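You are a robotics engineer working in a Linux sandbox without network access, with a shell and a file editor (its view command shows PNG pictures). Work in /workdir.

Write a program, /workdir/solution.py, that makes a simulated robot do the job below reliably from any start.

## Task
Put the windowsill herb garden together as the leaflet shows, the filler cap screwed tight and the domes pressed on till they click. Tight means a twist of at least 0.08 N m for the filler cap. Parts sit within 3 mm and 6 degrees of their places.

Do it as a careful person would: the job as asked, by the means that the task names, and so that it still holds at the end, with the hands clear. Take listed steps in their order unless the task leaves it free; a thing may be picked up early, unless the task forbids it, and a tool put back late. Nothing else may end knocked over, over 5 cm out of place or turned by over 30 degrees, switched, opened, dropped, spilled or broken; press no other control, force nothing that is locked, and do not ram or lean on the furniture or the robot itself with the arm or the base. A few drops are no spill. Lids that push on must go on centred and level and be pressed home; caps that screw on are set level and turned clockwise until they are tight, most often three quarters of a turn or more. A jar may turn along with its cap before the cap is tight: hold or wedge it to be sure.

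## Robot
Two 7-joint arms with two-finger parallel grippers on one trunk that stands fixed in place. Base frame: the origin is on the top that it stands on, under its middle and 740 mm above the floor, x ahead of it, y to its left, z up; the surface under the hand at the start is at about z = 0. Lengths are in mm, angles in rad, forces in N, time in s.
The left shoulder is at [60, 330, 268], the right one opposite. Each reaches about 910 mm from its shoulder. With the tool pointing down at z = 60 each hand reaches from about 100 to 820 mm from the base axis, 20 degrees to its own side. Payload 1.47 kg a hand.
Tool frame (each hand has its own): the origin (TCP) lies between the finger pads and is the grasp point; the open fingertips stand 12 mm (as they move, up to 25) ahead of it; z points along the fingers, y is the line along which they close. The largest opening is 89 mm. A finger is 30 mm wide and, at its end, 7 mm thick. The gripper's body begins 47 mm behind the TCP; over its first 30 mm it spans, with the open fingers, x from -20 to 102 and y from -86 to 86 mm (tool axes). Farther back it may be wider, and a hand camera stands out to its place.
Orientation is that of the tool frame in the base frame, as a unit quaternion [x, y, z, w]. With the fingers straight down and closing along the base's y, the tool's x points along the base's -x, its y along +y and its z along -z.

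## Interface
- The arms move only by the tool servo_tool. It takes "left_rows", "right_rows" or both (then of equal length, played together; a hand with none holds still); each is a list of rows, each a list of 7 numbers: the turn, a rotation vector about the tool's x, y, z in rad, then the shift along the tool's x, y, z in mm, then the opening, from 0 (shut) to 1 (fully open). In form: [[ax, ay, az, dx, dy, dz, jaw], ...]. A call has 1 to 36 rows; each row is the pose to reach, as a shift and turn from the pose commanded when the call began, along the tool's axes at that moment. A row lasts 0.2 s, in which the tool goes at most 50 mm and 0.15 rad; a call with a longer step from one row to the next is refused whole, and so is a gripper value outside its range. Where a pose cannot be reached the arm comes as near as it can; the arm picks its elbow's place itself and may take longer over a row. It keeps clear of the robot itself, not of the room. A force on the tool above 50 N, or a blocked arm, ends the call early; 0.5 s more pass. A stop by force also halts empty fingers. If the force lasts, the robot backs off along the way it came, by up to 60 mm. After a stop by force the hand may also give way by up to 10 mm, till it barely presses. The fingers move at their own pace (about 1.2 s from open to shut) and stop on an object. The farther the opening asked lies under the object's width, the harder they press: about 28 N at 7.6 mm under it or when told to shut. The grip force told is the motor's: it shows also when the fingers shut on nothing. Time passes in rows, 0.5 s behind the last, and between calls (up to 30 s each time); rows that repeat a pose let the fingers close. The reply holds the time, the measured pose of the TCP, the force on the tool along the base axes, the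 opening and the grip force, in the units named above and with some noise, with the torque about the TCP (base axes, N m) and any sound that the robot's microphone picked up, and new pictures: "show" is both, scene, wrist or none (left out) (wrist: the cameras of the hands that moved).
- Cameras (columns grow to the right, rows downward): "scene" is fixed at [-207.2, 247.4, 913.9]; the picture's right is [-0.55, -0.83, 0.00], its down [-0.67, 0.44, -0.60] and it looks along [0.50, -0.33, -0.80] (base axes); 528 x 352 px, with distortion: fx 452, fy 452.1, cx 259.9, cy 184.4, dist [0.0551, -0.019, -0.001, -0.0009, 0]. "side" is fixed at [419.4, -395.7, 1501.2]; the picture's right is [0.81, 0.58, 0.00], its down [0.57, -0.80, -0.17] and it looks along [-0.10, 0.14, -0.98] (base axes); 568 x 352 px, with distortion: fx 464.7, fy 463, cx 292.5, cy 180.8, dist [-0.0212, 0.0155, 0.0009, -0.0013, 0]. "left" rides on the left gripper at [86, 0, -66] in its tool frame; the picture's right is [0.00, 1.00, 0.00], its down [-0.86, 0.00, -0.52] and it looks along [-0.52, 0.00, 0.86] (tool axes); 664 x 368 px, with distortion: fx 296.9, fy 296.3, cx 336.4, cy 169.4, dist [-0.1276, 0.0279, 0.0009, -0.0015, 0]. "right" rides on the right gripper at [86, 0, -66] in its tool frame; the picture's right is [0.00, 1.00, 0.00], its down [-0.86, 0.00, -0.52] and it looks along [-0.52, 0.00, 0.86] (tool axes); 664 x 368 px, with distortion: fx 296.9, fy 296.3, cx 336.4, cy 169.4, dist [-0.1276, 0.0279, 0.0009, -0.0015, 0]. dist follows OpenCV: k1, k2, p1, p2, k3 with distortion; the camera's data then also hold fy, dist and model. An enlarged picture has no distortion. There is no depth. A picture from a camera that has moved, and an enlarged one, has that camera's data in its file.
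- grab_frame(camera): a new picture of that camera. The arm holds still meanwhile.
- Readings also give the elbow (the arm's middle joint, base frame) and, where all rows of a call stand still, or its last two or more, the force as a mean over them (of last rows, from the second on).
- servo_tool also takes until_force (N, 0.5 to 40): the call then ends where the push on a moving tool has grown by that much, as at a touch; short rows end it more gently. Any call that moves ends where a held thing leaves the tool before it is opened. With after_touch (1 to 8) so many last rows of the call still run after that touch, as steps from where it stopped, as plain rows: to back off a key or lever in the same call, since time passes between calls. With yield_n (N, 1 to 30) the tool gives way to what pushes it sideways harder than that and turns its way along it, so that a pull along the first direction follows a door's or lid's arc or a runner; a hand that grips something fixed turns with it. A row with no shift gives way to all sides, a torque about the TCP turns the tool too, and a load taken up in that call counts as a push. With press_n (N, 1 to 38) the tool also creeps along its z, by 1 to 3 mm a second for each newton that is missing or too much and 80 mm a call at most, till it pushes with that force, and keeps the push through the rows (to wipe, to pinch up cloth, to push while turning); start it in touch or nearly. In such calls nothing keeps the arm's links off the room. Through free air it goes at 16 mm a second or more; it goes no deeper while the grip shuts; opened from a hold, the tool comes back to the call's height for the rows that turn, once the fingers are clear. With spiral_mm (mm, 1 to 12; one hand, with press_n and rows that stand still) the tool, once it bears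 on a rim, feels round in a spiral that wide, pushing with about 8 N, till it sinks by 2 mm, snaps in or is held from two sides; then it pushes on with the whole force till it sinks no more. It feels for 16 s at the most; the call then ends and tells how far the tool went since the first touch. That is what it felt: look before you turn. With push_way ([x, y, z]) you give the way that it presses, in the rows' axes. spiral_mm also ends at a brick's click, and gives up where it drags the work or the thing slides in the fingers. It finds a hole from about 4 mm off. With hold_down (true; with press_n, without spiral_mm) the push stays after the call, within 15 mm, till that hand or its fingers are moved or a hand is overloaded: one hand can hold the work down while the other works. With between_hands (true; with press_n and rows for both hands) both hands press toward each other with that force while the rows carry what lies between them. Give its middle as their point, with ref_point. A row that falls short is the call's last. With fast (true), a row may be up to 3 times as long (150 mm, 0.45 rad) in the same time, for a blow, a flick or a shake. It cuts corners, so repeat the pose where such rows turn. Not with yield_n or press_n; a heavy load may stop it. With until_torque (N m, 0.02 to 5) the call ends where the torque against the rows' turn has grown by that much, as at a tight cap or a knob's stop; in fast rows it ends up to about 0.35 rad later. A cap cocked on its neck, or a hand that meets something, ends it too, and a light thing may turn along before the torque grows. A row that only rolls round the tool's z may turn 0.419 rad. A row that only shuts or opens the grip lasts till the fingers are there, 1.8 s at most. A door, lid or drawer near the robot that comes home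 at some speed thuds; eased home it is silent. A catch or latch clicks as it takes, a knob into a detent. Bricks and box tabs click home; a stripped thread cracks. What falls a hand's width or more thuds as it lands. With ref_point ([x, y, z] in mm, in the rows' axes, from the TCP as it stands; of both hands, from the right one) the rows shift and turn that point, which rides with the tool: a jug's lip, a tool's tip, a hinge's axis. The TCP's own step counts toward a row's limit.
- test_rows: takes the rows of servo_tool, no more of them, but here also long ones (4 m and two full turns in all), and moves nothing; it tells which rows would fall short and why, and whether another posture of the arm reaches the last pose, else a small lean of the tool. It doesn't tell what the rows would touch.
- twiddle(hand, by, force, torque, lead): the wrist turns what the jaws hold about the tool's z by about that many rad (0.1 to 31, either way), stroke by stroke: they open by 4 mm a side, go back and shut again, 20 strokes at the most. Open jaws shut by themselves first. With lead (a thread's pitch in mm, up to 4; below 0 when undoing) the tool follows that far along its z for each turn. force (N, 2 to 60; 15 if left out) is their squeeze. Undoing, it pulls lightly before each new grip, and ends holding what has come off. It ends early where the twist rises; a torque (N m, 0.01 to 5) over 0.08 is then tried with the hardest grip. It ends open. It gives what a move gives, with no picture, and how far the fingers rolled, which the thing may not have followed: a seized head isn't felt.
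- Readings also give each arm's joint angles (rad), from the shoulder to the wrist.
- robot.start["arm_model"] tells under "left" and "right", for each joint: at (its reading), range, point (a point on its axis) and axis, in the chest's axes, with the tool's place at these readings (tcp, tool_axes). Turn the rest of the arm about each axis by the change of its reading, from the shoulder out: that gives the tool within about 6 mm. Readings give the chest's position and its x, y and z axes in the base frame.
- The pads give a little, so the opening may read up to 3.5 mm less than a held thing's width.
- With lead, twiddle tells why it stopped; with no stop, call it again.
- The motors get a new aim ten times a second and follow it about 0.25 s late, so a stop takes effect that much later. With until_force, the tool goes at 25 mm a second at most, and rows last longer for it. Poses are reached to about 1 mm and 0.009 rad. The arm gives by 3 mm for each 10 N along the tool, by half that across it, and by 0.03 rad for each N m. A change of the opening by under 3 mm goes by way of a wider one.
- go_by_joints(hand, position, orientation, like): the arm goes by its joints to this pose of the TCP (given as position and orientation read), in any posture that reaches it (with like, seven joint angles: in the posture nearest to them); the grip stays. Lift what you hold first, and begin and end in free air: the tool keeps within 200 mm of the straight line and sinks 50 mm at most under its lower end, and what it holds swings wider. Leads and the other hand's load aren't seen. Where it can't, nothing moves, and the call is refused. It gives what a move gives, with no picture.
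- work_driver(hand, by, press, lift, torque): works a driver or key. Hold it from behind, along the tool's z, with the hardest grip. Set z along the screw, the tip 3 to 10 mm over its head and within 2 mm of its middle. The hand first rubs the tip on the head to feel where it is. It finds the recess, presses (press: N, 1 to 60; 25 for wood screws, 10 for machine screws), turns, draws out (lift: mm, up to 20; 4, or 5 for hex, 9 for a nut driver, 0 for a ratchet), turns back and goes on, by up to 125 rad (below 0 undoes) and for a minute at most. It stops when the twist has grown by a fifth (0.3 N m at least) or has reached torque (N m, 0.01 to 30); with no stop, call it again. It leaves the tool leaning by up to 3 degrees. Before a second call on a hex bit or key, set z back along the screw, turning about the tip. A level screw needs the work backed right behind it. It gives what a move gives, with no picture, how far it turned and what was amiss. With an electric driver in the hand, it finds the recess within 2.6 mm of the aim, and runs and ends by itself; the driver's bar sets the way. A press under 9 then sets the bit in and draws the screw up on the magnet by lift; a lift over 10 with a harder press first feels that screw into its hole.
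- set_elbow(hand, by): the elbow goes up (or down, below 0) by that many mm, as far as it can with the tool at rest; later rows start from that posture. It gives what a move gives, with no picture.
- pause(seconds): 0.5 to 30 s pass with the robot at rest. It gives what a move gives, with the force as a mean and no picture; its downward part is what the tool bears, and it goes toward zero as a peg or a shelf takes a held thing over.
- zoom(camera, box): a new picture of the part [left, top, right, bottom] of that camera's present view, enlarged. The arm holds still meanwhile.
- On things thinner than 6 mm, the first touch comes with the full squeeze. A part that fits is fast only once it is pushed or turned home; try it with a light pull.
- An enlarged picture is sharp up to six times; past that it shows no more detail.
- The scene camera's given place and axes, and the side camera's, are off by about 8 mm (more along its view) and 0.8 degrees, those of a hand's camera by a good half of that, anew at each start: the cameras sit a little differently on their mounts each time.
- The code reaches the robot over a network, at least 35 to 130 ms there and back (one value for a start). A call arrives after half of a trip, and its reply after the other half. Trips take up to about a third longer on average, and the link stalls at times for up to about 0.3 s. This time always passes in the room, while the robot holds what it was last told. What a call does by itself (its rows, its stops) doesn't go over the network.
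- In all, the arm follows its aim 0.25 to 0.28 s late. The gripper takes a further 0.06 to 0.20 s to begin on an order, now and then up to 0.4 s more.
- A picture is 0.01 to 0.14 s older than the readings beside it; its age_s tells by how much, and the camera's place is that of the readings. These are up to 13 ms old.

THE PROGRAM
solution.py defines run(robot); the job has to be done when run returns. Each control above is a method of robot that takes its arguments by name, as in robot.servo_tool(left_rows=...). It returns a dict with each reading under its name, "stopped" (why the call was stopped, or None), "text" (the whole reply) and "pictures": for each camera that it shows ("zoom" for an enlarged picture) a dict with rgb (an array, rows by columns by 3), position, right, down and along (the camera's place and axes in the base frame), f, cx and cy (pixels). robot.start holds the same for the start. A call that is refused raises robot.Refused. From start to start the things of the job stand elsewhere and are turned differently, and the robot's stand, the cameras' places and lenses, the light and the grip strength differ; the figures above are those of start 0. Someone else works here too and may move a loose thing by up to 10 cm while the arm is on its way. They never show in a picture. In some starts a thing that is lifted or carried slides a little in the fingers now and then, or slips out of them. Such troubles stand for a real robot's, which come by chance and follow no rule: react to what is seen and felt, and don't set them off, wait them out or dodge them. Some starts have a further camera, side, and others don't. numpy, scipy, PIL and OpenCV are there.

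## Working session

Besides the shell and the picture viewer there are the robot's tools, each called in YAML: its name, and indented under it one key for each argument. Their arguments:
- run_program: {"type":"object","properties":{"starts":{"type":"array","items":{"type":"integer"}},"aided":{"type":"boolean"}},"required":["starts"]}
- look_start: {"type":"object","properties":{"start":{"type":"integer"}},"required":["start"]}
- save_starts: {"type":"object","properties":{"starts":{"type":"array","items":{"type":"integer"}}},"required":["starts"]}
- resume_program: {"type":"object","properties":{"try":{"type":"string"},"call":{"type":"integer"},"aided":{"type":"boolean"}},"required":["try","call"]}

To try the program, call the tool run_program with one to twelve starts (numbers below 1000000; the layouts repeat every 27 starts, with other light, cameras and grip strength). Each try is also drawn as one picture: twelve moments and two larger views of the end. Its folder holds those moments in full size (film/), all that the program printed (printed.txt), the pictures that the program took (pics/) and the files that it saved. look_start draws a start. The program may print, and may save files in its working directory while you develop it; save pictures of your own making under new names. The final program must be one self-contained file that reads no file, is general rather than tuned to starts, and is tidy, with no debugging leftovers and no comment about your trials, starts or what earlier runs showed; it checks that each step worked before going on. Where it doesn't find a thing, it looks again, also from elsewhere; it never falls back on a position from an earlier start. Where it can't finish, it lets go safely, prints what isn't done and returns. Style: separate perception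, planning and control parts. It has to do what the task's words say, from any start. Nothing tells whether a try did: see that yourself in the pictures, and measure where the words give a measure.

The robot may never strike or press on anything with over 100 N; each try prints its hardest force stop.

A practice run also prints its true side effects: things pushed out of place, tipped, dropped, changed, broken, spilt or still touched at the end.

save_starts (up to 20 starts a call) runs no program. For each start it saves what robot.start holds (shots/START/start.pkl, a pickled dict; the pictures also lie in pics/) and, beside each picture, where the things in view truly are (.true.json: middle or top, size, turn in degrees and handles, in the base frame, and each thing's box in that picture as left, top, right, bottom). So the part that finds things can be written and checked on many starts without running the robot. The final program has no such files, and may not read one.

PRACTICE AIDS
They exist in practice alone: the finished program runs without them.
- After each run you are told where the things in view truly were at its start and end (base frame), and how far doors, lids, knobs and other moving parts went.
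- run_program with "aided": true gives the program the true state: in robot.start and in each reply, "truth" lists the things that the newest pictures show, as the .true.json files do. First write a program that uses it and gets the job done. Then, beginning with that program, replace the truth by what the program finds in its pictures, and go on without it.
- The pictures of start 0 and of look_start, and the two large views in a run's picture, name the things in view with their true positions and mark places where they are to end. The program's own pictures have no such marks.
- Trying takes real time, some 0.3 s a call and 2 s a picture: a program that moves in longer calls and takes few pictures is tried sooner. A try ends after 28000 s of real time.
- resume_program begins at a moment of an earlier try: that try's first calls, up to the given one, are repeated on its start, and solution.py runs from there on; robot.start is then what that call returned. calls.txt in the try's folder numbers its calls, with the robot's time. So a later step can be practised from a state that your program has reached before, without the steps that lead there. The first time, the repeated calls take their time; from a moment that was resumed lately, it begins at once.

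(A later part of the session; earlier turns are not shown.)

run_program:
  starts: [0,2,4,5,8,18]
  aided: true

```text
start 0: the program ran to its end; ended at 843 s after 564 calls; force stops 0; side effects: none; picture: runs/013_start0/film.png
truly, at the start (base frame, mm): garden tank middle [307.0, -192.0, 30.0], turned 96.0 degrees; garden deck middle [450.0, -230.0, 10.0], turned -91.0 degrees; plant basket middle [337.0, 69.0, 25.0], turned -50.0 degrees; seedling plug middle [249.0, 40.0, 33.0], turned 153.0 degrees; plant basket middle [474.0, -32.0, 25.0], turned 167.0 degrees; seedling plug middle [183.0, -137.0, 33.0], turned -44.0 degrees; plant basket middle [170.0, -2.0, 25.0], turned -63.0 degrees; seedling plug middle [260.0, 219.0, 33.0], turned 7.0 degrees; water gauge middle [284.0, -465.0, 46.0], turned -102.0 degrees; lamp post middle [353.0, -480.0, 90.0], turned -102.0 degrees; lamp bar middle [324.0, -657.0, 13.0], turned 163.0 degrees; filler cap middle [472.0, -486.0, 8.0], turned 115.0 degrees; dome middle [550.0, 74.0, 18.0], turned -12.0 degrees; dome middle [109.0, 94.0, 18.0], turned -134.0 degrees; dome middle [332.0, 238.0, 18.0], turned -48.0 degrees; post holder middle [318.0, -472.0, 17.0], turned -102.0 degrees
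truly, at the end (base frame, mm): garden tank middle [305.0, -193.0, 30.0], turned 96.0 degrees; garden deck middle [320.0, -191.0, 62.0], turned 96.0 degrees; plant basket middle [318.0, -174.0, 51.0], turned -103.0 degrees; seedling plug middle [318.0, -174.0, 62.0], turned 129.0 degrees; plant basket middle [333.0, -298.0, 51.0], turned 130.0 degrees; seedling plug middle [325.0, -237.0, 62.0], turned -55.0 degrees; plant basket middle [325.0, -237.0, 51.0], turned -131.0 degrees; seedling plug middle [333.0, -298.0, 62.0], turned -93.0 degrees; water gauge middle [313.0, -130.0, 55.0], turned -5.0 degrees; lamp post middle [257.0, -198.0, 110.0], turned 6.0 degrees; lamp bar middle [293.0, -194.0, 184.0], turned 96.0 degrees; filler cap middle [307.0, -77.0, 68.0], turned 4.0 degrees; dome middle [325.0, -237.0, 88.0], turned 24.0 degrees; dome middle [318.0, -174.0, 88.0], turned 142.0 degrees; dome middle [333.0, -298.0, 88.0], turned -71.0 degrees
Setback: the tank isn't where it was. [474]
The herb garden is put together. [564]

start 2: the program ran to its end; ended at 847 s after 552 calls; force stops 0; side effects: none; picture: runs/013_start2/film.png
truly, at the start (base frame, mm): garden tank middle [250.0, -256.0, 30.0], turned -113.0 degrees; garden deck middle [439.0, -275.0, 10.0], turned -87.0 degrees; plant basket middle [265.0, 62.0, 25.0], turned 49.0 degrees; seedling plug middle [339.0, -14.0, 33.0], turned 165.0 degrees; plant basket middle [238.0, 169.0, 25.0], turned 119.0 degrees; seedling plug middle [455.0, 30.0, 33.0], turned -131.0 degrees; plant basket middle [108.0, 17.0, 25.0], turned -113.0 degrees; seedling plug middle [435.0, 205.0, 33.0], turned -13.0 degrees; water gauge middle [308.0, -480.0, 46.0], turned -101.0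 degrees; lamp post middle [376.0, -493.0, 90.0], turned -101.0 degrees; lamp bar middle [252.0, -715.0, 13.0], turned -147.0 degrees; filler cap middle [78.0, -484.0, 8.0], turned 124.0 degrees; dome middle [524.0, -42.0, 18.0], turned 11.0 degrees; dome middle [529.0, 71.0, 18.0], turned -126.0 degrees; dome middle [247.0, -31.0, 18.0], turned 122.0 degrees; garden leaflet middle [616.0, -342.0, 133.0], turned -88.0 degrees
truly, at the end (base frame, mm): garden tank middle [250.0, -256.0, 30.0], turned -113.0 degrees; garden deck middle [237.0, -251.0, 62.0], turned -113.0 degrees; plant basket middle [232.0, -267.0, 51.0], turned 25.0 degrees; seedling plug middle [256.0, -211.0, 62.0], turned 170.0 degrees; plant basket middle [280.0, -154.0, 51.0], turned 11.0 degrees; seedling plug middle [232.0, -267.0, 62.0], turned -140.0 degrees; plant basket middle [256.0, -210.0, 51.0], turned -46.0 degrees; seedling plug middle [280.0, -154.0, 62.0], turned -67.0 degrees; water gauge middle [213.0, -308.0, 55.0], turned -34.0 degrees; lamp post middle [295.0, -275.0, 110.0], turned -23.0 degrees; lamp bar middle [261.0, -261.0, 184.0], turned -113.0 degrees; dome middle [280.0, -154.0, 88.0], turned 3.0 degrees; dome middle [256.0, -210.0, 88.0], turned -119.0 degrees; dome middle [232.0, -267.0, 88.0], turned 54.0 degrees; knob stile middle [206.0, 630.0, 20.0], turned -91.0 degrees
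Setback: the basket isn't where it was. [231]
The herb garden is put together. [538]

start 4: the program ran to its end; ended at 387 s after 259 calls; force stops 0; side effects: none; picture: runs/013_start4/film.png
truly, at the start (base frame, mm): garden tank middle [293.0, -345.0, 30.0], turned -88.0 degrees; garden deck middle [456.0, -338.0, 10.0], turned -94.0 degrees; plant basket middle [194.0, -134.0, 25.0], turned -79.0 degrees; seedling plug middle [175.0, -302.0, 33.0], turned -134.0 degrees; plant basket middle [241.0, -38.0, 25.0], turned 157.0 degrees; seedling plug middle [504.0, 126.0, 33.0], turned 126.0 degrees; plant basket middle [337.0, 124.0, 25.0], turned 78.0 degrees; seedling plug middle [429.0, -132.0, 33.0], turned 81.0 degrees; water gauge middle [322.0, -558.0, 46.0], turned -99.0 degrees; lamp post middle [391.0, -569.0, 90.0], turned -99.0 degrees; lamp bar middle [263.0, -754.0, 13.0], turned 28.0 degrees; filler cap middle [177.0, -540.0, 8.0], turned 83.0 degrees; dome middle [235.0, 69.0, 18.0], turned -178.0 degrees; dome middle [461.0, 28.0, 18.0], turned 51.0 degrees; dome middle [436.0, -52.0, 18.0], turned 103.0 degrees; post holder middle [356.0, -563.0, 17.0], turned -99.0 degrees
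truly, at the end (base frame, mm): garden tank middle [293.0, -345.0, 30.0], turned -88.0 degrees; garden deck middle [151.0, -779.0, 18.0], turned -152.0 degrees; plant basket middle [194.0, -134.0, 25.0], turned -79.0 degrees; seedling plug middle [175.0, -302.0, 33.0], turned -134.0 degrees; plant basket middle [241.0, -38.0, 25.0], turned 157.0 degrees; seedling plug middle [504.0, 126.0, 33.0], turned 126.0 degrees; plant basket middle [337.0, 124.0, 25.0], turned 78.0 degrees; seedling plug middle [429.0, -132.0, 33.0], turned 81.0 degrees; water gauge middle [322.0, -558.0, 46.0], turned -99.0 degrees; lamp post middle [391.0, -569.0, 90.0], turned -99.0 degrees; lamp bar middle [263.0, -754.0, 13.0], turned 28.0 degrees; filler cap middle [177.0, -540.0, 8.0], turned 83.0 degrees; dome middle [235.0, 69.0, 18.0], turned -178.0 degrees; dome middle [461.0, 28.0, 18.0], turned 51.0 degrees; dome middle [436.0, -52.0, 18.0], turned 103.0 degrees; end rail middle [255.0, 870.0, 83.0], turned -90.0 degrees
Setback: the deck isn't in the fingers. [57]
Setback: no deck can be brought to its seat. [97]
Setback: no deck can be brought to its seat. [135]
Setback: no deck can be brought to its seat. [173]
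Setback: no deck can be brought to its seat. [211]
Setback: no deck can be brought to its seat. [249]
Giving up: the deck couldn't be put in. [249]
Not done: deck, filler cap, water gauge, basket, basket, basket, plug, plug, plug, dome, dome, dome, lamp post, lamp bar. [250]

start 5: the program ran to its end; ended at 907 s after 587 calls; force stops 0; side effects: none; picture: runs/013_start5/film.png
truly, at the start (base frame, mm): garden tank middle [304.0, -80.0, 30.0], turned -90.0 degrees; garden deck middle [451.0, -99.0, 10.0], turned -95.0 degrees; plant basket middle [366.0, 178.0, 25.0], turned 125.0 degrees; seedling plug middle [191.0, -32.0, 33.0], turned -75.0 degrees; plant basket middle [123.0, -109.0, 25.0], turned -173.0 degrees; seedling plug middle [106.0, -17.0, 33.0], turned 53.0 degrees; plant basket middle [246.0, 394.0, 25.0], turned 93.0 degrees; seedling plug middle [513.0, 325.0, 33.0], turned 9.0 degrees; water gauge middle [338.0, -306.0, 46.0], turned -99.0 degrees; lamp post middle [408.0, -316.0, 90.0], turned -99.0 degrees; lamp bar middle [305.0, -466.0, 13.0], turned -172.0 degrees; filler cap middle [55.0, -209.0, 8.0], turned -117.0 degrees; dome middle [450.0, 215.0, 18.0], turned -112.0 degrees; dome middle [274.0, 310.0, 18.0], turned -118.0 degrees; dome middle [169.0, 107.0, 18.0], turned 61.0 degrees; garden leaflet middle [624.0, -80.0, 133.0], turned -90.0 degrees
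truly, at the end (base frame, mm): garden tank middle [302.0, -80.0, 30.0], turned -91.0 degrees; garden deck middle [288.0, -79.0, 62.0], turned -91.0 degrees; plant basket middle [290.0, -33.0, 51.0], turned 94.0 degrees; seedling plug middle [290.0, -33.0, 62.0], turned -16.0 degrees; plant basket middle [289.0, -96.0, 51.0], turned -160.0 degrees; seedling plug middle [290.0, 30.0, 62.0], turned 143.0 degrees; plant basket middle [290.0, 29.0, 51.0], turned 91.0 degrees; seedling plug middle [289.0, -96.0, 62.0], turned -22.0 degrees; water gauge middle [288.0, -141.0, 55.0], turned -39.0 degrees; lamp post middle [351.0, -80.0, 110.0], turned -91.0 degrees; lamp bar middle [314.0, -80.0, 184.0], turned -91.0 degrees; filler cap middle [287.0, -194.0, 68.0], turned 124.0 degrees; dome middle [289.0, -96.0, 88.0], turned -142.0 degrees; dome middle [290.0, 29.0, 88.0], turned -118.0 degrees; dome middle [290.0, -33.0, 88.0], turned 16.0 degrees; door panel middle [268.0, 530.0, 72.0], turned -90.0 degrees
Setback: the filler cap isn't in the fingers. [83]
The herb garden is put together. [574]

start 8: the program ran to its end; ended at 426 s after 268 calls; force stops 0; side effects: none; picture: runs/013_start8/film.png
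truly, at the start (base frame, mm): garden tank middle [249.0, -307.0, 30.0], turned -91.0 degrees; garden deck middle [401.0, -322.0, 10.0], turned -89.0 degrees; plant basket middle [189.0, 160.0, 25.0], turned 60.0 degrees; seedling plug middle [357.0, 135.0, 33.0], turned 126.0 degrees; plant basket middle [53.0, -111.0, 25.0], turned 143.0 degrees; seedling plug middle [218.0, -94.0, 33.0], turned -69.0 degrees; plant basket middle [191.0, 30.0, 25.0], turned -169.0 degrees; seedling plug middle [151.0, -101.0, 33.0], turned 75.0 degrees; water gauge middle [261.0, -530.0, 46.0], turned -105.0 degrees; lamp post middle [329.0, -548.0, 90.0], turned -105.0 degrees; lamp bar middle [308.0, -754.0, 13.0], turned -126.0 degrees; filler cap middle [134.0, -204.0, 8.0], turned 116.0 degrees; dome middle [431.0, 64.0, 18.0], turned -120.0 degrees; dome middle [299.0, 18.0, 18.0], turned -81.0 degrees; dome middle [405.0, -118.0, 18.0], turned 20.0 degrees; garden leaflet middle [574.0, -330.0, 133.0], turned -90.0 degrees
truly, at the end (base frame, mm): garden tank middle [249.0, -307.0, 30.0], turned -91.0 degrees; garden deck middle [121.0, 104.0, 10.0], turned -8.0 degrees; plant basket middle [87.0, 215.0, 25.0], turned -85.0 degrees; seedling plug middle [357.0, 135.0, 33.0], turned 126.0 degrees; plant basket middle [53.0, -111.0, 25.0], turned 143.0 degrees; seedling plug middle [218.0, -94.0, 33.0], turned -69.0 degrees; plant basket middle [188.0, 2.0, 25.0], turned -171.0 degrees; seedling plug middle [151.0, -101.0, 33.0], turned 75.0 degrees; water gauge middle [261.0, -530.0, 46.0], turned -105.0 degrees; lamp post middle [329.0, -548.0, 90.0], turned -105.0 degrees; lamp bar middle [308.0, -754.0, 13.0], turned -126.0 degrees; filler cap middle [134.0,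 -204.0, 8.0], turned 116.0 degrees; dome middle [431.0, 64.0, 18.0], turned -120.0 degrees; dome middle [299.0, 18.0, 18.0], turned -81.0 degrees; dome middle [405.0, -118.0, 18.0], turned 20.0 degrees; end rail middle [205.0, 870.0, 83.0], turned -90.0 degrees
Setback: the deck isn't in the fingers. [63]
Setback: no deck can be brought to its seat. [105]
Setback: no deck can be brought to its seat. [143]
Setback: no deck can be brought to its seat. [181]
Setback: no deck can be brought to its seat. [219]
Setback: no deck can be brought to its seat. [257]
Giving up: the deck couldn't be put in. [257]
Not done: deck, filler cap, water gauge, basket, basket, basket, plug, plug, plug, dome, dome, dome, lamp post, lamp bar. [258]

start 18: the program ran to its end; ended at 810 s after 544 calls; force stops 0; side effects: none; picture: runs/013_start18/film.png
truly, at the start (base frame, mm): garden tank middle [97.0, -164.0, 30.0], turned -171.0 degrees; garden deck middle [385.0, -286.0, 10.0], turned -91.0 degrees; plant basket middle [91.0, 49.0, 25.0], turned -112.0 degrees; seedling plug middle [85.0, -22.0, 33.0], turned -168.0 degrees; plant basket middle [247.0, 180.0, 25.0], turned 41.0 degrees; seedling plug middle [550.0, -69.0, 33.0], turned -149.0 degrees; plant basket middle [187.0, 18.0, 25.0], turned -120.0 degrees; seedling plug middle [447.0, -61.0, 33.0], turned -38.0 degrees; water gauge middle [217.0, -326.0, 46.0], turned -102.0 degrees; lamp post middle [285.0, -341.0, 90.0], turned -102.0 degrees; lamp bar middle [294.0, -608.0, 13.0], turned 166.0 degrees; filler cap middle [269.0, -434.0, 8.0], turned 19.0 degrees; dome middle [275.0, -3.0, 18.0], turned -144.0 degrees; dome middle [403.0, 58.0, 18.0], turned -103.0 degrees; dome middle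 [349.0, 192.0, 18.0], turned 141.0 degrees; garden leaflet middle [563.0, -332.0, 133.0], turned -89.0 degrees
truly, at the end (base frame, mm): garden tank middle [97.0, -156.0, 30.0], turned -170.0 degrees; garden deck middle [94.0, -143.0, 62.0], turned -170.0 degrees; plant basket middle [141.0, -135.0, 51.0], turned -148.0 degrees; seedling plug middle [141.0, -136.0, 62.0], turned -143.0 degrees; plant basket middle [200.0, -126.0, 51.0], turned 46.0 degrees; seedling plug middle [200.0, -125.0, 62.0], turned 163.0 degrees; plant basket middle [78.0, -147.0, 51.0], turned -125.0 degrees; seedling plug middle [78.0, -147.0, 62.0], turned -104.0 degrees; water gauge middle [33.0, -154.0, 55.0], turned -47.0 degrees; lamp post middle [105.0, -204.0, 110.0], turned 10.0 degrees; lamp bar middle [99.0, -168.0, 184.0], turned -170.0 degrees; filler cap middle [-19.0, -163.0, 68.0], turned -163.0 degrees; dome middle [78.0, -147.0, 88.0], turned -179.0 degrees; dome middle [141.0, -135.0, 88.0], turned -153.0 degrees; dome middle [200.0, -126.0, 88.0], turned 105.0 degrees
Setback: the basket isn't where it was. [242]
The herb garden is put together. [539]
```

```bash
cd /workdir && for s in 4 8; do echo START $s; grep -n "" runs/013_start$s/trace.txt | sed -n '/== pick deck/,/PRINT/p' | head -42 | cut -c1-260; done
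```

```text
START 4
33:== pick deck
34:30 servo r 66.3 [50.9, -606.2, 368.4] F [-0.4, -0.3, 0.0] T [-0.03, 0.01, 0.01] gap 54.7 rows1 [0.0, 0.0, 0.0, 0.0, 0.0, 0.0, 0.62]  
35:31 go_by r 69.8 [319.4, -498.2, 190.3] F [-0.2, 0.1, -0.4] T [-0.01, 0.03, -0.02] gap 54.7 dq0.04  
36:32 go_by r 72.0 [251.7, -732.3, 304.2] F [0.0, -0.1, 0.2] T [-0.02, -0.04, 0.02] gap 54.7 dq0.04  
37:33 go_by r 73.8 [459.1, -484.2, 208.6] F [-0.2, -0.6, 0.2] T [0.02, 0.0, 0.01] gap 54.7 dq0.06  
38:34 go_by r 75.8 [457.5, -323.3, 135.3] F [0.1, 0.0, -0.8] T [0.03, 0.0, 0.01] gap 54.7 dq0.03  
39:35 pic right pick deck
40:   > locate deck 0.99/272 err [-0.3 -0.6  0. ] tilt 0.0/0 yaw 0.2
41:36 servo r 78.3 [457.1, -322.4, 54.1] F [0.9, 1.3, -0.5] T [-0.01, 0.0, -0.01] gap 54.7 rows4 [-0.0, 0.0, 0.0, 1.13, -0.27, 81.5, 0.62]  
42:37 pic right pick deck
43:   > locate deck 1.00/237 err [ 0.  -0.3  0. ] tilt 0.0/0 yaw 0.2
44:38 servo r 79.6 [456.5, -324.0, 48.0] F [-0.4, 0.7, 0.1] T [0.02, -0.01, 0.02] gap 54.7 rows2 [-0.0, -0.0, 0.0, -0.03, -0.97, 6.3, 0.62]  
45:39 servo r 80.7 [457.0, -323.5, 48.1] F [0.0, -0.1, 0.2] T [-0.01, 0.01, 0.0] gap 54.7 rows2 [-0.0, -0.0, 0.0, -0.5, 0.67, 0.2, 0.62]  
46:40 servo r 82.5 [457.4, -323.3, 25.5] F [-0.3, 0.3, -0.4] T [0.0, -0.03, -0.01] gap 54.7 rows6 [0.0, 0.0, -0.01, 0.01, 0.04, 22.6, 0.62] {'until_force': 5} 
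47:41 servo r 83.5 [456.4, -324.1, 25.5] F [0.3, 0.2, -0.5] T [0.0, 0.02, -0.01] gap 54.7 rows2 [0.0, 0.0, 0.01, 0.36, -0.09, -0.0, 0.62] {'until_force': 5} 
48:42 servo r 84.5 [456.8, -322.6, 25.5] F [-0.8, 0.2, 0.3] T [0.0, 0.0, 0.0] gap 54.7 rows2 [0.0, 0.0, -0.0, -0.59, 0.78, 0.0, 0.62] {'until_force': 5} 
49:43 servo r 85.6 [457.6, -323.4, 25.8] F [0.3, -0.3, 0.3] T [0.03, 0.02, -0.02] gap 54.7 rows2 [-0.01, 0.0, -0.0, -0.29, -0.75, 0.01, 0.62] {'until_force': 5} 
50:44 servo r 86.6 [456.4, -323.1, 24.5] F [0.4, 0.0, -0.3] T [-0.03, -0.01, 0.02] gap 54.7 rows2 [-0.0, -0.01, 0.0, 0.56, 0.0, 0.3, 0.62] {'until_force': 5} 
51:45 servo r 88.2 [456.5, -323.5, 25.4] F [-0.7, 0.2, 1.9] T [0.09, -0.1, 0.03] gap 19.3 rows1 [0.0, 0.0, 0.0, 0.0, 0.0, 0.0, 0.0]  
52:46 servo r 89.7 [456.5, -324.0, 59.3] F [-0.4, 0.4, -1.0] T [0.03, -0.02, -0.03] gap 19.3 rows4 [0.0, -0.0, -0.0, -0.07, 0.07, -35.0, 0.0]  
53:47 servo r 90.9 [455.9, -323.4, 136.0] F [-0.1, -0.7, -0.8] T [0.07, 0.0, 0.03] gap 19.3 rows3 [0.0, -0.0, -0.0, -0.11, 0.81, -76.0, 0.0]  
54:48 pic right pick deck
55:   > held d[ 0.  -0.1 -0. ] p-0.1 deck 0.82/180 err [ 0.4 -0.5 -0.4] tilt 0.2/0 yaw 0.1
56:49 go_by r 110.1 [427.9, -329.1, 180.3] F [-0.4, -0.6, -2.2] T [0.02, 0.0, 0.02] gap 19.3 dq0.05  
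57:50 go_by r 112.6 [238.6, -208.0, 406.2] F [-0.7, 0.0, -1.3] T [-0.01, 0.01, -0.01] gap 19.3 dq0.03  
58:51 go_by r 114.1 [340.9, -377.9, 366.8] F [-0.3, -0.1, -0.5] T [0.01, 0.06, -0.02] gap 19.3 dq0.01  
59:52 go_by r 115.7 [298.0, -584.3, 451.1] F [0.2, -0.5, -1.6] T [0.05, -0.01, 0.03] gap 19.3 dq0.00  
60:REFUSED go_by_joints it found no way there; nothing moved [ 246. -616.  791.] [ 0.4  1.5 -2.6  2.1  1.   0.3  1.8]
61:REFUSED go_by_joints it found no way there; nothing moved [ 221. -627.  761.] [ 0.5  1.5 -2.6  2.1  1.   0.4  1.8]
62:REFUSED go_by_joints it found no way there; nothing moved [ 206. -640.  724.] [ 0.6  1.4 -2.6  2.2  1.   0.6  1.9]
63:53 go_by r 117.7 [202.8, -651.0, 681.0] F [-0.4, -0.2, -2.0] T [0.02, -0.03, 0.03] gap 19.3 dq0.03  
64:54 servo r 119.5 [246.3, -616.0, 790.6] F [0.3, -0.4, -1.0] T [0.0, -0.07, 0.01] gap 19.3 rows6 [0.59, -0.01, -0.35, -95.0, -65.16, -43.27, 0.0]  
65:REFUSED go_by_joints it found no way there; nothing moved [ 186. -795.  472.] [ 1.   0.5 -2.   2.3  1.6 -0.6  1.4]
66:REFUSED go_by_joints it found no way there; nothing moved [ 168. -797.  543.] [ 0.9  0.6 -2.1  2.2  1.5 -0.5  1.4]
67:55 go_by r 121.4 [158.2, -783.5, 610.6] F [-0.3, -1.3, -2.3] T [-0.05, -0.02, 0.0] gap 19.3 dq0.02  
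68:56 servo r 123.0 [185.8, -795.8, 472.3] F [-0.6, 0.4, -0.1] T [0.04, -0.04, -0.04] gap 19.3 rows5 [-0.19, 0.17, 0.04, 70.07, 122.31, -14.58, 0.0]  
69:REFUSED go_by_joints it found no way there; nothing moved [ 253. -479.  204.] [ 1.6 -0.6 -1.4  2.5  2.3 -1.6  0.9]
70:REFUSED go_by_joints it found no way there; nothing moved [ 263. -521.  203.] [ 1.5 -0.4 -1.5  2.4  2.2 -1.4  0.9]
71:REFUSED go_by_joints it found no way there; nothing moved [ 267. -570.  211.] [ 1.4 -0.3 -1.6  2.4  2.1 -1.3  1. ]
72:REFUSED go_by_joints it found no way there; nothing moved [ 265. -622.  231.] [ 1.3 -0.1 -1.6  2.4  2.1 -1.1  1.1]
73:57 go_by r 125.5 [257.1, -672.8, 263.0] F [-0.6, -0.5, 0.2] T [-0.02, -0.02, 0.01] gap 0.2 dq0.13  ['stopped (right hand): the held thing left the tool; the commanded pose is now the measured one']
74:PRINT Setback: the deck isn't in the fingers.
START 8
33:== pick deck
34:30 servo r 67.7 [50.5, -605.5, 367.9] F [0.2, 0.0, 1.1] T [-0.01, -0.01, -0.03] gap 54.8 rows1 [0.0, 0.0, 0.0, 0.0, 0.0, 0.0, 0.62]  
35:31 go_by r 73.2 [261.5, -529.6, 213.9] F [-0.3, -0.4, 0.5] T [-0.01, -0.03, 0.01] gap 54.8 dq0.01  
36:32 go_by r 74.7 [173.5, -424.7, 411.0] F [0.0, 0.3, 0.1] T [0.0, 0.0, -0.04] gap 54.8 dq0.12  
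37:33 go_by r 77.5 [361.0, -371.8, 123.4] F [0.2, 0.1, 0.4] T [0.02, 0.04, -0.01] gap 54.8 dq0.02  
38:34 go_by r 78.5 [359.6, -412.3, 126.3] F [-0.2, 0.1, 0.4] T [0.02, -0.02, -0.03] gap 54.8 dq0.05  
39:35 go_by r 79.7 [397.8, -445.6, 131.7] F [-0.7, -0.2, -0.1] T [0.03, -0.03, -0.04] gap 54.8 dq0.07  
40:36 go_by r 81.0 [387.9, -405.0, 111.9] F [-0.6, 0.0, -0.6] T [0.01, 0.01, -0.02] gap 54.8 dq0.01  
41:37 go_by r 82.2 [399.9, -305.8, 135.7] F [-0.3, 0.3, 0.0] T [-0.01, 0.01, 0.02] gap 54.8 dq0.07  
42:38 pic right pick deck
43:   > locate deck 0.99/272 err [-0.1 -0.1  0. ] tilt 0.0/0 yaw 0.4
44:39 servo r 84.1 [400.3, -308.3, 53.4] F [-0.8, -0.2, -0.4] T [0.0, -0.02, 0.0] gap 54.8 rows4 [-0.0, 0.0, 0.0, -0.43, -0.98, 81.91, 0.62]  
45:40 pic right pick deck
46:   > locate deck 1.00/239 err [-0.6 -0.1  0. ] tilt 0.0/0 yaw 0.5
47:41 servo r 85.4 [399.6, -307.4, 48.5] F [-0.4, 0.2, -0.1] T [0.0, -0.01, -0.01] gap 54.8 rows2 [0.01, -0.0, -0.0, 0.21, 1.2, 5.62, 0.62]  
48:42 servo r 86.4 [400.2, -306.0, 46.8] F [-0.1, -0.1, 0.9] T [0.03, -0.01, 0.0] gap 54.8 rows2 [0.0, 0.0, -0.0, -0.44, 0.33, 0.7, 0.62]  
49:43 servo r 87.4 [400.0, -306.2, 47.6] F [0.4, 0.6, 0.0] T [0.0, 0.04, 0.0] gap 54.8 rows2 [-0.0, -0.0, -0.0, 0.19, -1.06, -0.99, 0.62]  
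50:44 servo r 88.4 [400.0, -306.2, 47.6] F [0.1, 0.6, 0.7] T [0.0, 0.02, 0.03] gap 54.8 rows2 [0.0, 0.0, 0.01, -0.01, -0.86, -0.2, 0.62]  
51:45 servo r 90.2 [399.2, -308.4, 26.0] F [0.2, 0.3, -0.5] T [0.0, 0.0, 0.01] gap 54.8 rows6 [-0.0, -0.0, -0.0, -0.02, -0.82, 22.1, 0.62] {'until_force': 5} 
52:46 servo r 91.2 [401.4, -307.6, 25.0] F [0.7, -0.2, 0.2] T [0.0, -0.02, 0.01] gap 54.8 rows2 [0.0, 0.0, -0.0, -0.87, 1.32, 0.5, 0.62] {'until_force': 5} 
53:47 servo r 92.2 [400.7, -306.6, 25.8] F [0.5, 0.4, -0.2] T [0.02, 0.02, 0.01] gap 54.8 rows2 [-0.0, -0.0, -0.0, 1.35, 0.57, -0.5, 0.62] {'until_force': 5} 
54:48 servo r 93.2 [399.1, -308.6, 25.8] F [-0.5, 0.9, 1.0] T [0.02, -0.04, -0.03] gap 54.8 rows2 [0.0, 0.0, -0.0, 0.67, -0.45, 0.3, 0.62] {'until_force': 5} 
55:49 servo r 94.2 [400.6, -306.7, 25.7] F [-0.5, -0.2, 0.8] T [0.03, -0.03, -0.01] gap 54.8 rows2 [0.0, 0.0, 0.01, -0.99, 1.51, 0.3, 0.62] {'until_force': 5} 
56:50 servo r 95.8 [400.6, -306.6, 25.7] F [1.6, -0.5, 0.8] T [-0.17, 0.03, 0.02] gap 19.4 rows1 [0.0, 0.0, 0.0, 0.0, 0.0, 0.0, 0.0]  
57:51 servo r 97.4 [399.7, -306.0, 62.1] F [-0.2, -0.6, -0.6] T [0.04, 0.01, 0.02] gap 19.4 rows4 [0.0, 0.0, -0.0, 0.0, 0.0, -35.0, 0.0]  
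58:52 servo r 98.6 [399.6, -305.0, 135.1] F [-0.4, -0.2, -1.0] T [0.03, -0.01, -0.01] gap 19.4 rows3 [0.0, 0.0, -0.0, -0.89, -0.62, -73.6, 0.0]  
59:53 pic right pick deck
60:   > held d[-0.6 -0.1  0.1] p-0.1 deck 0.75/187 err [ 1.1 -0.  -0.8] tilt 0.2/0 yaw 0.5
61:54 go_by r 130.1 [276.2, -163.6, 167.0] F [0.4, 0.1, -1.3] T [0.01, 0.01, 0.0] gap 19.4 dq0.05  
62:55 go_by r 131.6 [164.3, 83.1, 218.0] F [-0.1, -0.7, -0.3] T [-0.01, 0.05, 0.02] gap 19.4 dq0.00  
63:REFUSED go_by_joints it found no way there; nothing moved [164.  62. 347.] [ 2.3 -0.5 -1.5  2.3  1.   1.4  1.9]
64:REFUSED go_by_joints it found no way there; nothing moved [160.  70. 319.] [ 2.3 -0.4 -1.5  2.3  1.   1.5  1.9]
65:56 go_by r 134.0 [158.0, 74.0, 294.4] F [-0.2, 0.4, -1.2] T [-0.04, -0.03, 0.0] gap 19.4 dq0.01  
66:57 servo r 135.2 [162.6, 62.7, 346.0] F [0.1, 0.1, -2.3] T [-0.05, -0.03, 0.03] gap 19.4 rows3 [-0.16, -0.13, -0.12, -20.03, 45.6, -22.47, 0.0]  
67:58 go_by r 137.2 [383.4, 11.0, 237.0] F [0.1, -0.7, -1.5] T [-0.03, 0.04, -0.01] gap 19.4 dq0.05  
68:REFUSED go_by_joints it found no way there; nothing moved [203.  -9. 238.] [ 1.9 -0.5 -0.4  2.6  2.3 -0.6  1.4]
69:REFUSED go_by_joints it found no way there; nothing moved [236.  17. 250.] [ 1.9 -0.5 -0.5  2.6  2.1 -0.5  1.4]
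70:REFUSED go_by_joints it found no way there; nothing moved [267.  38. 262.] [ 1.9 -0.5 -0.5  2.5  2.  -0.4  1.4]
71:REFUSED go_by_joints it found no way there; nothing moved [295.  53. 273.] [ 1.9 -0.6 -0.6  2.5  1.8 -0.3  1.4]
72:REFUSED go_by_joints it found no way there; nothing moved [320.  63. 282.] [ 1.9 -0.6 -0.7  2.5  1.7 -0.2  1.4]
73:59 go_by r 139.3 [340.1, 67.0, 286.8] F [-0.1, -0.7, -1.1] T [0.04, 0.0, -0.05] gap 19.4 dq0.05  
74:60 go_by r 141.0 [382.5, 11.1, 237.6] F [-0.2, 0.2, -1.2] T [-0.03, 0.03, 0.03] gap 19.4 dq0.03  
```

View /workdir/runs/013_start8/film.png

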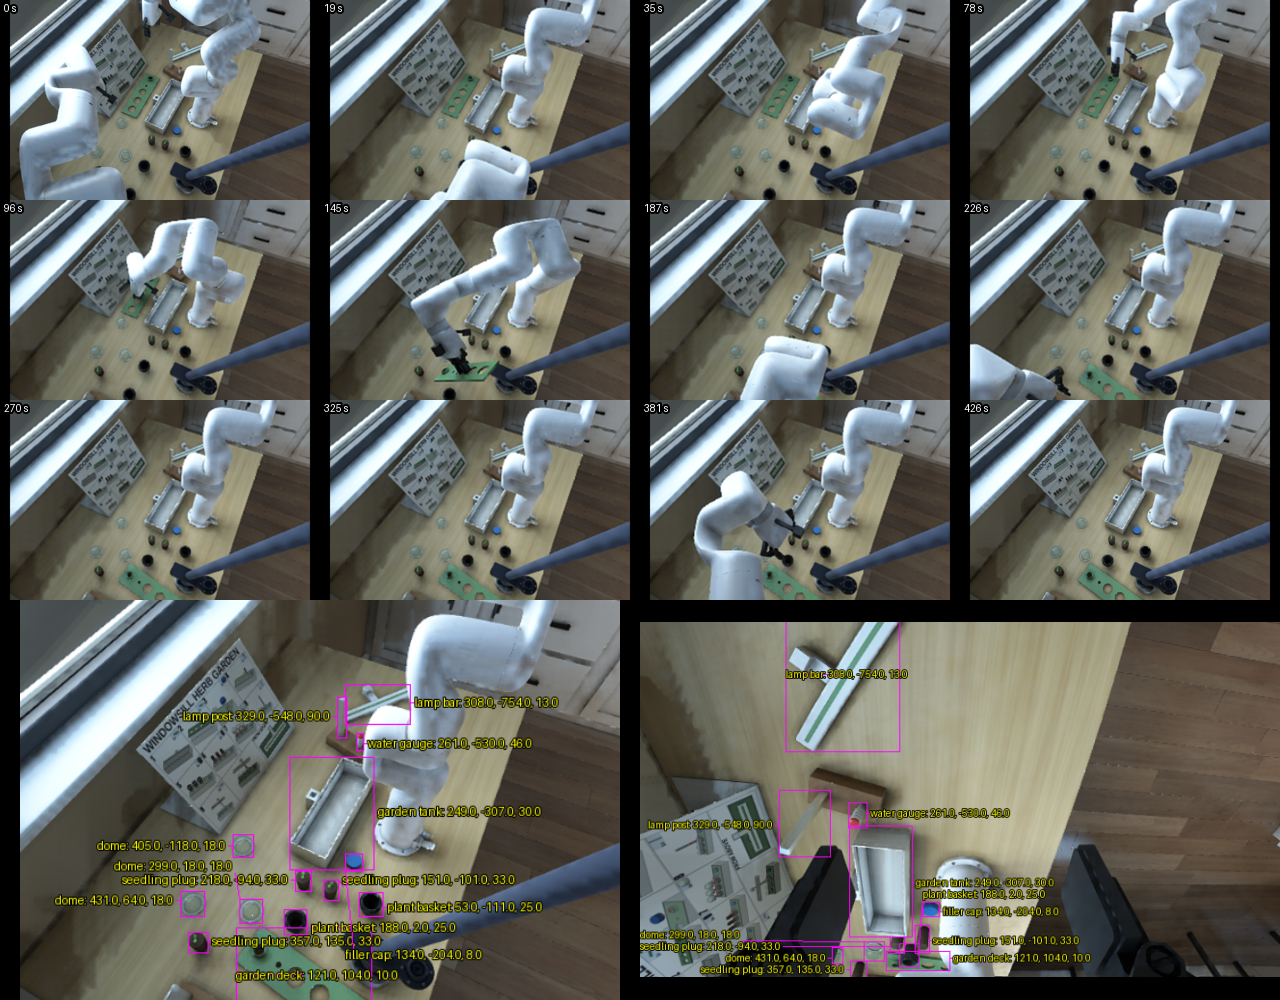

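```bash
cd /workdir && for s in 0 2 5 18; do echo START $s; grep -B6 -A1 'PRINT Setback' runs/013_start$s/trace.txt | cut -c1-220; grep -c REFUSED runs/013_start$s/trace.txt; grep 'BIG\|again' runs/013_start$s/trace.txt | cut -c1-150; done
```

```text
START 0
472 go_by r 716.4 [406.7, -391.2, 378.1] F [0.0, -0.1, -1.4] T [-0.05, 0.04, -0.01] gap 24.1 dq0.01  
473 go_by r 718.7 [254.3, -198.2, 313.3] F [0.3, 0.7, -1.1] T [-0.04, 0.06, -0.01] gap 24.1 dq0.02  
== put_in lamp bar
474 pic right put_in lamp bar
   > held d[0.1 0.  0.1] p0.1 lamp bar 0.92/104 err [-0.6 -0.4  0. ] tilt 0.3/2 yaw 0.3
   > base g0.00 lamp post 0.00/0 err [ 0.1 -0.3  0. ] tilt 0.1/0 yaw 0.2
PRINT Setback: the tank isn't where it was.
475 go_by r 721.5 [381.0, 98.5, 140.9] F [0.9, 0.0, -0.8] T [0.01, 0.06, 0.03] gap 24.1 dq0.06  
0
55 servo r 109.7 [320.3, -207.1, 77.3] F [-1.0, -0.2, 0.6] T [0.1, -0.01, -0.01] gap 19.0 rows4 [0.0, 0.0, 0.0, 0.0, 0.0, 0.0, 0.0] {'press_n': 8, 'pu
450 servo r 689.6 [257.6, -200.0, 182.0] F [0.9, 0.1, 0.5] T [-0.02, 0.07, 0.0] gap 14.1 rows4 [0.0, 0.0, 0.0, 0.0, 0.0, 0.0, 0.0] {'press_n': 8, 'pus
   > again lost=True tank 0.88/258 err [-0.   0.2  0. ] tilt 0.0/0 yaw 0.2
   > again lost=True tank 0.88/657 err [-0.   0.2  0. ] tilt 0.0/0 yaw 0.2
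   > again lost=True tank 0.88/772 err [-0.   0.2  0. ] tilt 0.0/0 yaw 0.2
START 2
228 go_by r 421.1 [238.9, 169.6, 167.9] F [0.0, -0.2, 0.7] T [0.03, -0.03, 0.04] gap 67.7 dq0.03  
229 pic right pick basket
   > locate basket 0.85/66 err [ 0.2  0.3 -0.5] tilt 0.0/0
230 servo r 422.6 [238.8, 167.7, 78.7] F [0.5, 0.1, 0.5] T [-0.01, 0.04, 0.0] gap 67.7 rows4 [0.0, 0.0, -0.0, 0.33, -1.06, 87.91, 0.76]  
231 pic right pick basket
   > locate basket 0.00/79 err [ 71.2 -26.7  -0.5] tilt 0.0/0 BIG
PRINT Setback: the basket isn't where it was.
232 servo r 424.1 [239.1, 168.8, 114.6] F [0.4, 0.3, 0.5] T [0.01, 0.0, 0.0] gap 67.7 rows4 [-0.0, 0.0, -0.0, -0.06, 0.03, -35.0, 0.76]  
14
   > locate basket 0.00/79 err [ 71.2 -26.7  -0.5] tilt 0.0/0 BIG
   > again lost=False basket 1.00/108 err [-0.1  0.4 -0.5] tilt 0.0/0
START 5
78 servo l 140.3 [60.2, -206.0, 30.8] F [0.3, 0.1, 0.5] T [-0.03, -0.03, 0.0] gap 58.0 rows2 [0.0, 0.01, 0.0, 0.59, -1.23, -0.59, 0.65] {'until_force': 5} 
79 servo l 141.4 [61.4, -205.0, 30.9] F [-0.2, 0.4, 0.4] T [-0.02, 0.01, 0.03] gap 58.0 rows2 [0.0, 0.0, -0.0, -0.92, 0.35, -0.24, 0.65] {'until_force': 5} 
80 servo l 142.4 [60.2, -206.0, 30.4] F [-0.9, 0.9, -0.5] T [0.0, -0.01, 0.0] gap 58.0 rows2 [-0.0, -0.01, -0.0, 0.46, 0.08, 0.45, 0.65] {'until_force': 5} 
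81 servo l 143.5 [61.1, -205.1, 30.5] F [-0.3, -1.2, 0.1] T [-0.03, 0.01, -0.02] gap 58.0 rows2 [0.0, 0.0, 0.0, -0.76, 0.35, -0.61, 0.65] {'until_force': 5} 
82 servo l 145.5 [61.2, -204.9, 30.4] F [0.4, 0.6, 0.3] T [0.04, 0.0, 0.0] gap 38.8 rows1 [0.0, 0.0, 0.0, 0.0, 0.0, 0.0, 0.0]  
83 servo l 147.6 [62.6, -205.4, 65.8] F [-0.1, -0.1, -0.2] T [0.03, 0.0, 0.01] gap 0.1 rows4 [0.0, 0.0, -0.0, 13.54, -0.15, -32.28, 0.0]  ['stopped in row 4 (left hand): the held thing left the tool; the commanded pose i
PRINT Setback: the filler cap isn't in the fingers.
84 servo l 149.1 [63.0, -204.6, 100.9] F [-0.3, -0.4, 0.0] T [-0.03, 0.03, -0.01] gap 0.1 rows4 [-0.0, 0.0, 0.0, 13.55, -0.21, -32.27, 0.0]  
13
   > again lost=False filler cap 0.99/98 err [-0.4  0.1 -0. ] tilt 0.0/0
   > held d[ 0.2  0.  -0.2] p-0.1 filler cap 0.97/35 err [2.4 0.6 0.6] tilt 0.1/0 BIG
   > base g0.91 deck 0.94/263 err [1.2 1.2 0. ] tilt 0.0/0 yaw 0.1 BIG
   > held d[ 8.8  0.  -2.6] p-8.1 basket 0.87/67 err [-0.9 -3.5  3.3] tilt 7.8/0 BIG
   > held d[ 0.1  0.  -0.1] p-0.0 basket 0.70/67 err [-0.5 -4.   3.3] tilt 0.1/8 BIG
   > held d[0.1 0.  0. ] p-0.1 basket 0.76/67 err [ 0.3 -3.3  3.7] tilt 0.1/8 BIG
START 18
239 go_by r 420.0 [246.9, 181.3, 167.0] F [0.8, 0.0, 0.2] T [0.02, 0.01, 0.03] gap 67.8 dq0.05  
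240 pic right pick basket
   > locate basket 0.92/64 err [-0.1  0.5 -0.5] tilt 0.0/0
241 servo r 421.6 [245.9, 179.6, 79.3] F [-0.3, 0.2, -0.1] T [0.01, -0.04, -0.01] gap 67.8 rows4 [0.0, -0.0, -0.0, -0.26, -1.08, 87.01, 0.76]  
242 pic right pick basket
   > locate basket 0.00/81 err [49.9 69.5 -0.5] tilt 0.0/0 BIG
PRINT Setback: the basket isn't where it was.
243 servo r 423.1 [246.5, 179.8, 116.1] F [-0.8, -0.6, 0.0] T [0.03, 0.0, -0.01] gap 67.8 rows4 [-0.0, 0.0, 0.0, -0.01, -0.07, -35.0, 0.76]  
5
   > locate basket 0.00/81 err [49.9 69.5 -0.5] tilt 0.0/0 BIG
   > again lost=False basket 0.98/118 err [ 0.6 -0.1 -0.5] tilt 0.0/0
   > held d[-1.4  0.   2.6] p-0.1 basket 0.79/70 err [ 1.7  0.3 -2.5] tilt 0.4/0 BIG
   > held d[ 0.7 -0.  -1.8] p0.3 lamp bar 0.94/124 err [0.4 1.5 2. ] tilt 0.2/0 yaw -0.5 BIG
   > held d[-0.  -0.  -0.1] p-0.0 lamp bar 0.84/123 err [-0.9  1.3  1.6] tilt 0.4/0 yaw -0.4 BIG
```

```bash
cd /workdir && grep -h '> seated' runs/013_start{0,2,5,18}/trace.txt | sed 's/   > seated //' | awk '{print}' | sort -t']' -k2,2 | cut -c1-100; grep -h 'twidd' runs/013_start{0,2,5,18}/trace.txt | cut -c1-330 | tail -8
```

```text
[ 0.1 -0.3  0.2] basket 0.76/54 err [ 0.3  0.2 -0.5] tilt 0.0/0
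[0.  0.4 0.1] basket 0.86/49 err [ 1.   0.1 -0.8] tilt 0.0/0
[ 0.  -0.1  0.2] basket 0.87/53 err [-0.4 -0.9 -0.5] tilt 0.0/0
[0.4 0.3 0.3] basket 0.88/49 err [ 0.2 -0.1 -0.5] tilt 0.0/0
[ 0.6 -0.1  0.3] basket 0.88/51 err [ 0.4 -0.4 -0.4] tilt 0.0/0
[0.3 0.1 0.1] basket 0.89/54 err [ 0.1 -0.1 -0.7] tilt 0.0/0
[0.1 0.6 0.2] basket 0.91/54 err [ 0.4  0.2 -0.5] tilt 0.0/0
[0.3 0.1 0.3] basket 0.92/49 err [-0.3 -0.1 -0.6] tilt 0.0/0
[ 0.8 -0.1  0.4] basket 0.96/54 err [ 0.4 -0.  -0.3] tilt 0.0/0
[ 0.6 -0.7  0.1] basket 0.98/50 err [-0.8  0.5 -0.8] tilt 0.0/0
[-0.4  0.5  0.3] basket 0.98/54 err [-0.   0.6 -0.4] tilt 0.0/0
[ 0.2 -0.2  0.2] basket 1.00/49 err [ 0.1  0.6 -0.8] tilt 0.0/0
[-0.1  0.1 -0.1] deck 0.85/272 err [-0.4 -0.1 -0.1] tilt 0.0/0 yaw 0.2
[ 0.2 -0.5 -0.2] deck 0.92/272 err [ 0.3  0.5 -0.2] tilt 0.0/0 yaw 0.1
[-0.2 -0.2 -0. ] deck 0.93/272 err [-0.6  0.3 -0. ] tilt 0.0/0 yaw 0.1
[-0.1  0.1 -0.1] deck 0.94/272 err [ 0.2 -0.7 -0.1] tilt 0.0/0 yaw -0.3
[ 0.  -0.2  0.1] dome 0.93/96 err [0.5 0.5 1. ] tilt 0.0/0
[-0.2 -0.4 -0. ] dome 0.96/96 err [-0.1 -0.4  1.1] tilt 0.0/0
[0.  1.2 0.1] dome 0.98/96 err [0.4 0.4 1. ] tilt 0.0/0
[-0.5  0.1 -0. ] dome 0.99/96 err [ 0.5 -0.4  1. ] tilt 0.0/0
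[-0.3  0.1  0. ] dome 0.99/96 err [0.1 0.  1.1] tilt 0.0/0
[0.3 0.2 0.2] dome 0.99/96 err [0.1 0.1 1.2] tilt 0.0/0
[ 0.8  0.2 -0. ] dome 0.99/96 err [0.3 0.4 0.8] tilt 0.0/0
[0.2 0.3 0.2] dome 1.00/96 err [ 0.3 -0.3  1.1] tilt 0.0/0
[-1.3  1.5 -0. ] dome 1.00/96 err [-0.7 -0.4  0.8] tilt 0.0/0
[-1.1 -0.1 -0. ] dome 1.00/96 err [0.2 0.6 0.7] tilt 0.0/0
[0.2 0.7 0.1] dome 1.00/96 err [0.4 0.9 1.4] tilt 0.0/0
[-0.1  0.5  0. ] dome 1.00/96 err [0.7 0.5 0.9] tilt 0.0/0
[0. 0. 0.] filler cap 0.94/49 err [ 0.   0.4 -0. ] tilt 0.0/0
[-0.2 -0.1  0. ] filler cap 0.96/49 err [0.4 0.8 0.1] tilt 0.0/0
[ 0.3 -0.2  0.2] filler cap 0.98/49 err [-0.3  0.1 -0. ] tilt 0.0/0
[ 0.2 -0.4  0.1] filler cap 1.00/49 err [-0.2  0.1 -0.1] tilt 0.0/0
[ 0.   0.2 -0.4] lamp bar 0.78/83 err [0.5 1.3 2.3] tilt 1.1/3 yaw -0.3
[-0.1 -1.1 -2.2] lamp bar 0.92/177 err [ 1.  -0.3  1.6] tilt 3.9/3 yaw -0.3
[ 0.   0.5 -2.7] lamp bar 0.98/209 err [ 0.1 -0.3 -0.1] tilt 0.8/3 yaw 0.5
[-0.   0.8 -2.8] lamp bar 1.00/188 err [-0.2  0.1  0.4] tilt 2.1/3 yaw 0.2
[0. 0. 0.] lamp post 0.60/89 err [-0.4 -0.8  0. ] tilt 0.2/0 yaw 0.4
[0. 0. 0.] lamp post 0.79/89 err [ 0.1 -0.3  0. ] tilt 0.1/0 yaw 0.2
[-0. -0.  0.] lamp post 0.82/89 err [-0.4 -0.   0. ] tilt 0.2/0 yaw -0.4
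[-0.1  0.   0. ] lamp post 0.94/87 err [-0.2 -0.4  0. ] tilt 0.1/0 yaw 0.0
[ 0.4 -0.3  0. ] plug 0.96/27 err [-0.2  0.5  0.1] tilt 0.0/0
[ 0.7  0.4 -0.2] plug 1.00/26 err [-0.   0.2 -0. ] tilt 0.0/0
[ 0.5 -0.1 -0.1] plug 1.00/27 err [ 0.   0.4 -0. ] tilt 0.0/0
[-0.5  0.4 -0.1] plug 1.00/27 err [ 0.1 -0.5 -0.1] tilt 0.0/0
[ 0.2 -0.3  0. ] plug 1.00/27 err [-0.   0.2  0.3] tilt 0.0/0
[ 0.1 -0.4 -0. ] plug 1.00/27 err [-0.1 -0.1  0.3] tilt 0.0/0
[0.2 0.4 0. ] plug 1.00/27 err [-0.1 -0.6  0.3] tilt 0.0/0
[-0.1  0.3 -0. ] plug 1.00/27 err [-0.2 -0.5  0.2] tilt 0.0/0
[-0.2 -0.2  0. ] plug 1.00/27 err [0.2 0.5 0. ] tilt 0.0/0
[-0.3  0.6  0. ] plug 1.00/27 err [0.5 0.1 0.1] tilt 0.0/0
[-0.7  0.4 -0.2] plug 1.00/28 err [0.1 0.5 0.4] tilt 0.0/0
[-0.1  0.4 -0.1] plug 1.00/28 err [0.5 0.7 0.2] tilt 0.0/0
[ 0.1 -0.3  0. ] water gauge 0.86/35 err [ 0.5  0.5 -0.7] tilt 0.0/0
[-0.2  0.5  0. ] water gauge 0.91/35 err [ 0.3  0.8 -0.6] tilt 0.0/0
[-0.2 -0.2  0. ] water gauge 0.91/35 err [-0.2  0.5 -0.8] tilt 0.0/0
[-0.2  0.2 -0.1] water gauge 0.94/35 err [-0.1 -0.5 -0.7] tilt 0.0/0
175 twidd l 314.3 [289.6, -194.5, 89.5] F [-0.2, 0.5, 0.7] T [-0.02, 0.0, 0.01] gap 58.1  {'by': 1.9, 'force': 20, 'torque': 0.15, 'lead': 3.0} ['fingers rolled: 1.902', 'strokes: 2']
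180 twidd l 334.3 [290.1, -194.5, 89.2] F [0.1, -0.6, -0.4] T [0.0, 0.0, 0.0] gap 58.1  {'by': 1.9, 'force': 20, 'torque': 0.15, 'lead': 3.0} ['fingers rolled: 0.192', 'strokes: 2', 'stopped: the twist at the wrist rose to the torque asked for']
100 twidd r 176.4 [-19.2, -161.7, 92.0] F [0.4, -0.3, -0.2] T [0.03, -0.03, 0.01] gap 58.2  {'by': 1.0, 'force': 20, 'torque': 0.15, 'lead': 3.0} ['fingers rolled: 0.995', 'strokes: 1']
105 twidd r 190.6 [-19.0, -160.9, 89.1] F [-0.4, -0.3, 0.9] T [0.0, -0.03, 0.0] gap 58.2  {'by': 1.9, 'force': 20, 'torque': 0.15, 'lead': 3.0} ['fingers rolled: 1.902', 'strokes: 2']
110 twidd r 205.1 [-19.1, -161.4, 89.9] F [0.9, 0.4, 0.1] T [0.02, 0.0, -0.02] gap 58.2  {'by': 1.9, 'force': 20, 'torque': 0.15, 'lead': 3.0} ['fingers rolled: 1.902', 'strokes: 2']
113 twidd r 217.4 [-18.5, -162.1, 90.8] F [-0.1, -0.3, 0.4] T [0.01, -0.02, 0.0] gap 58.2  {'by': 1.9, 'force': 20, 'torque': 0.15, 'lead': 3.0} ['fingers rolled: 1.902', 'strokes: 2']
118 twidd r 231.6 [-18.9, -161.5, 91.0] F [-0.6, 0.4, -0.4] T [-0.03, -0.05, -0.01] gap 57.5  {'by': 1.9, 'force': 20, 'torque': 0.15, 'lead': 3.0} ['fingers rolled: 1.902', 'strokes: 2']
123 twidd r 252.2 [-19.1, -161.0, 89.8] F [1.4, 0.4, -0.3] T [0.0, 0.0, -0.01] gap 58.0  {'by': 1.9, 'force': 20, 'torque': 0.15, 'lead': 3.0} ['fingers rolled: 0.559', 'strokes: 2', 'stopped: the twist at the wrist rose to the torque asked for']
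```

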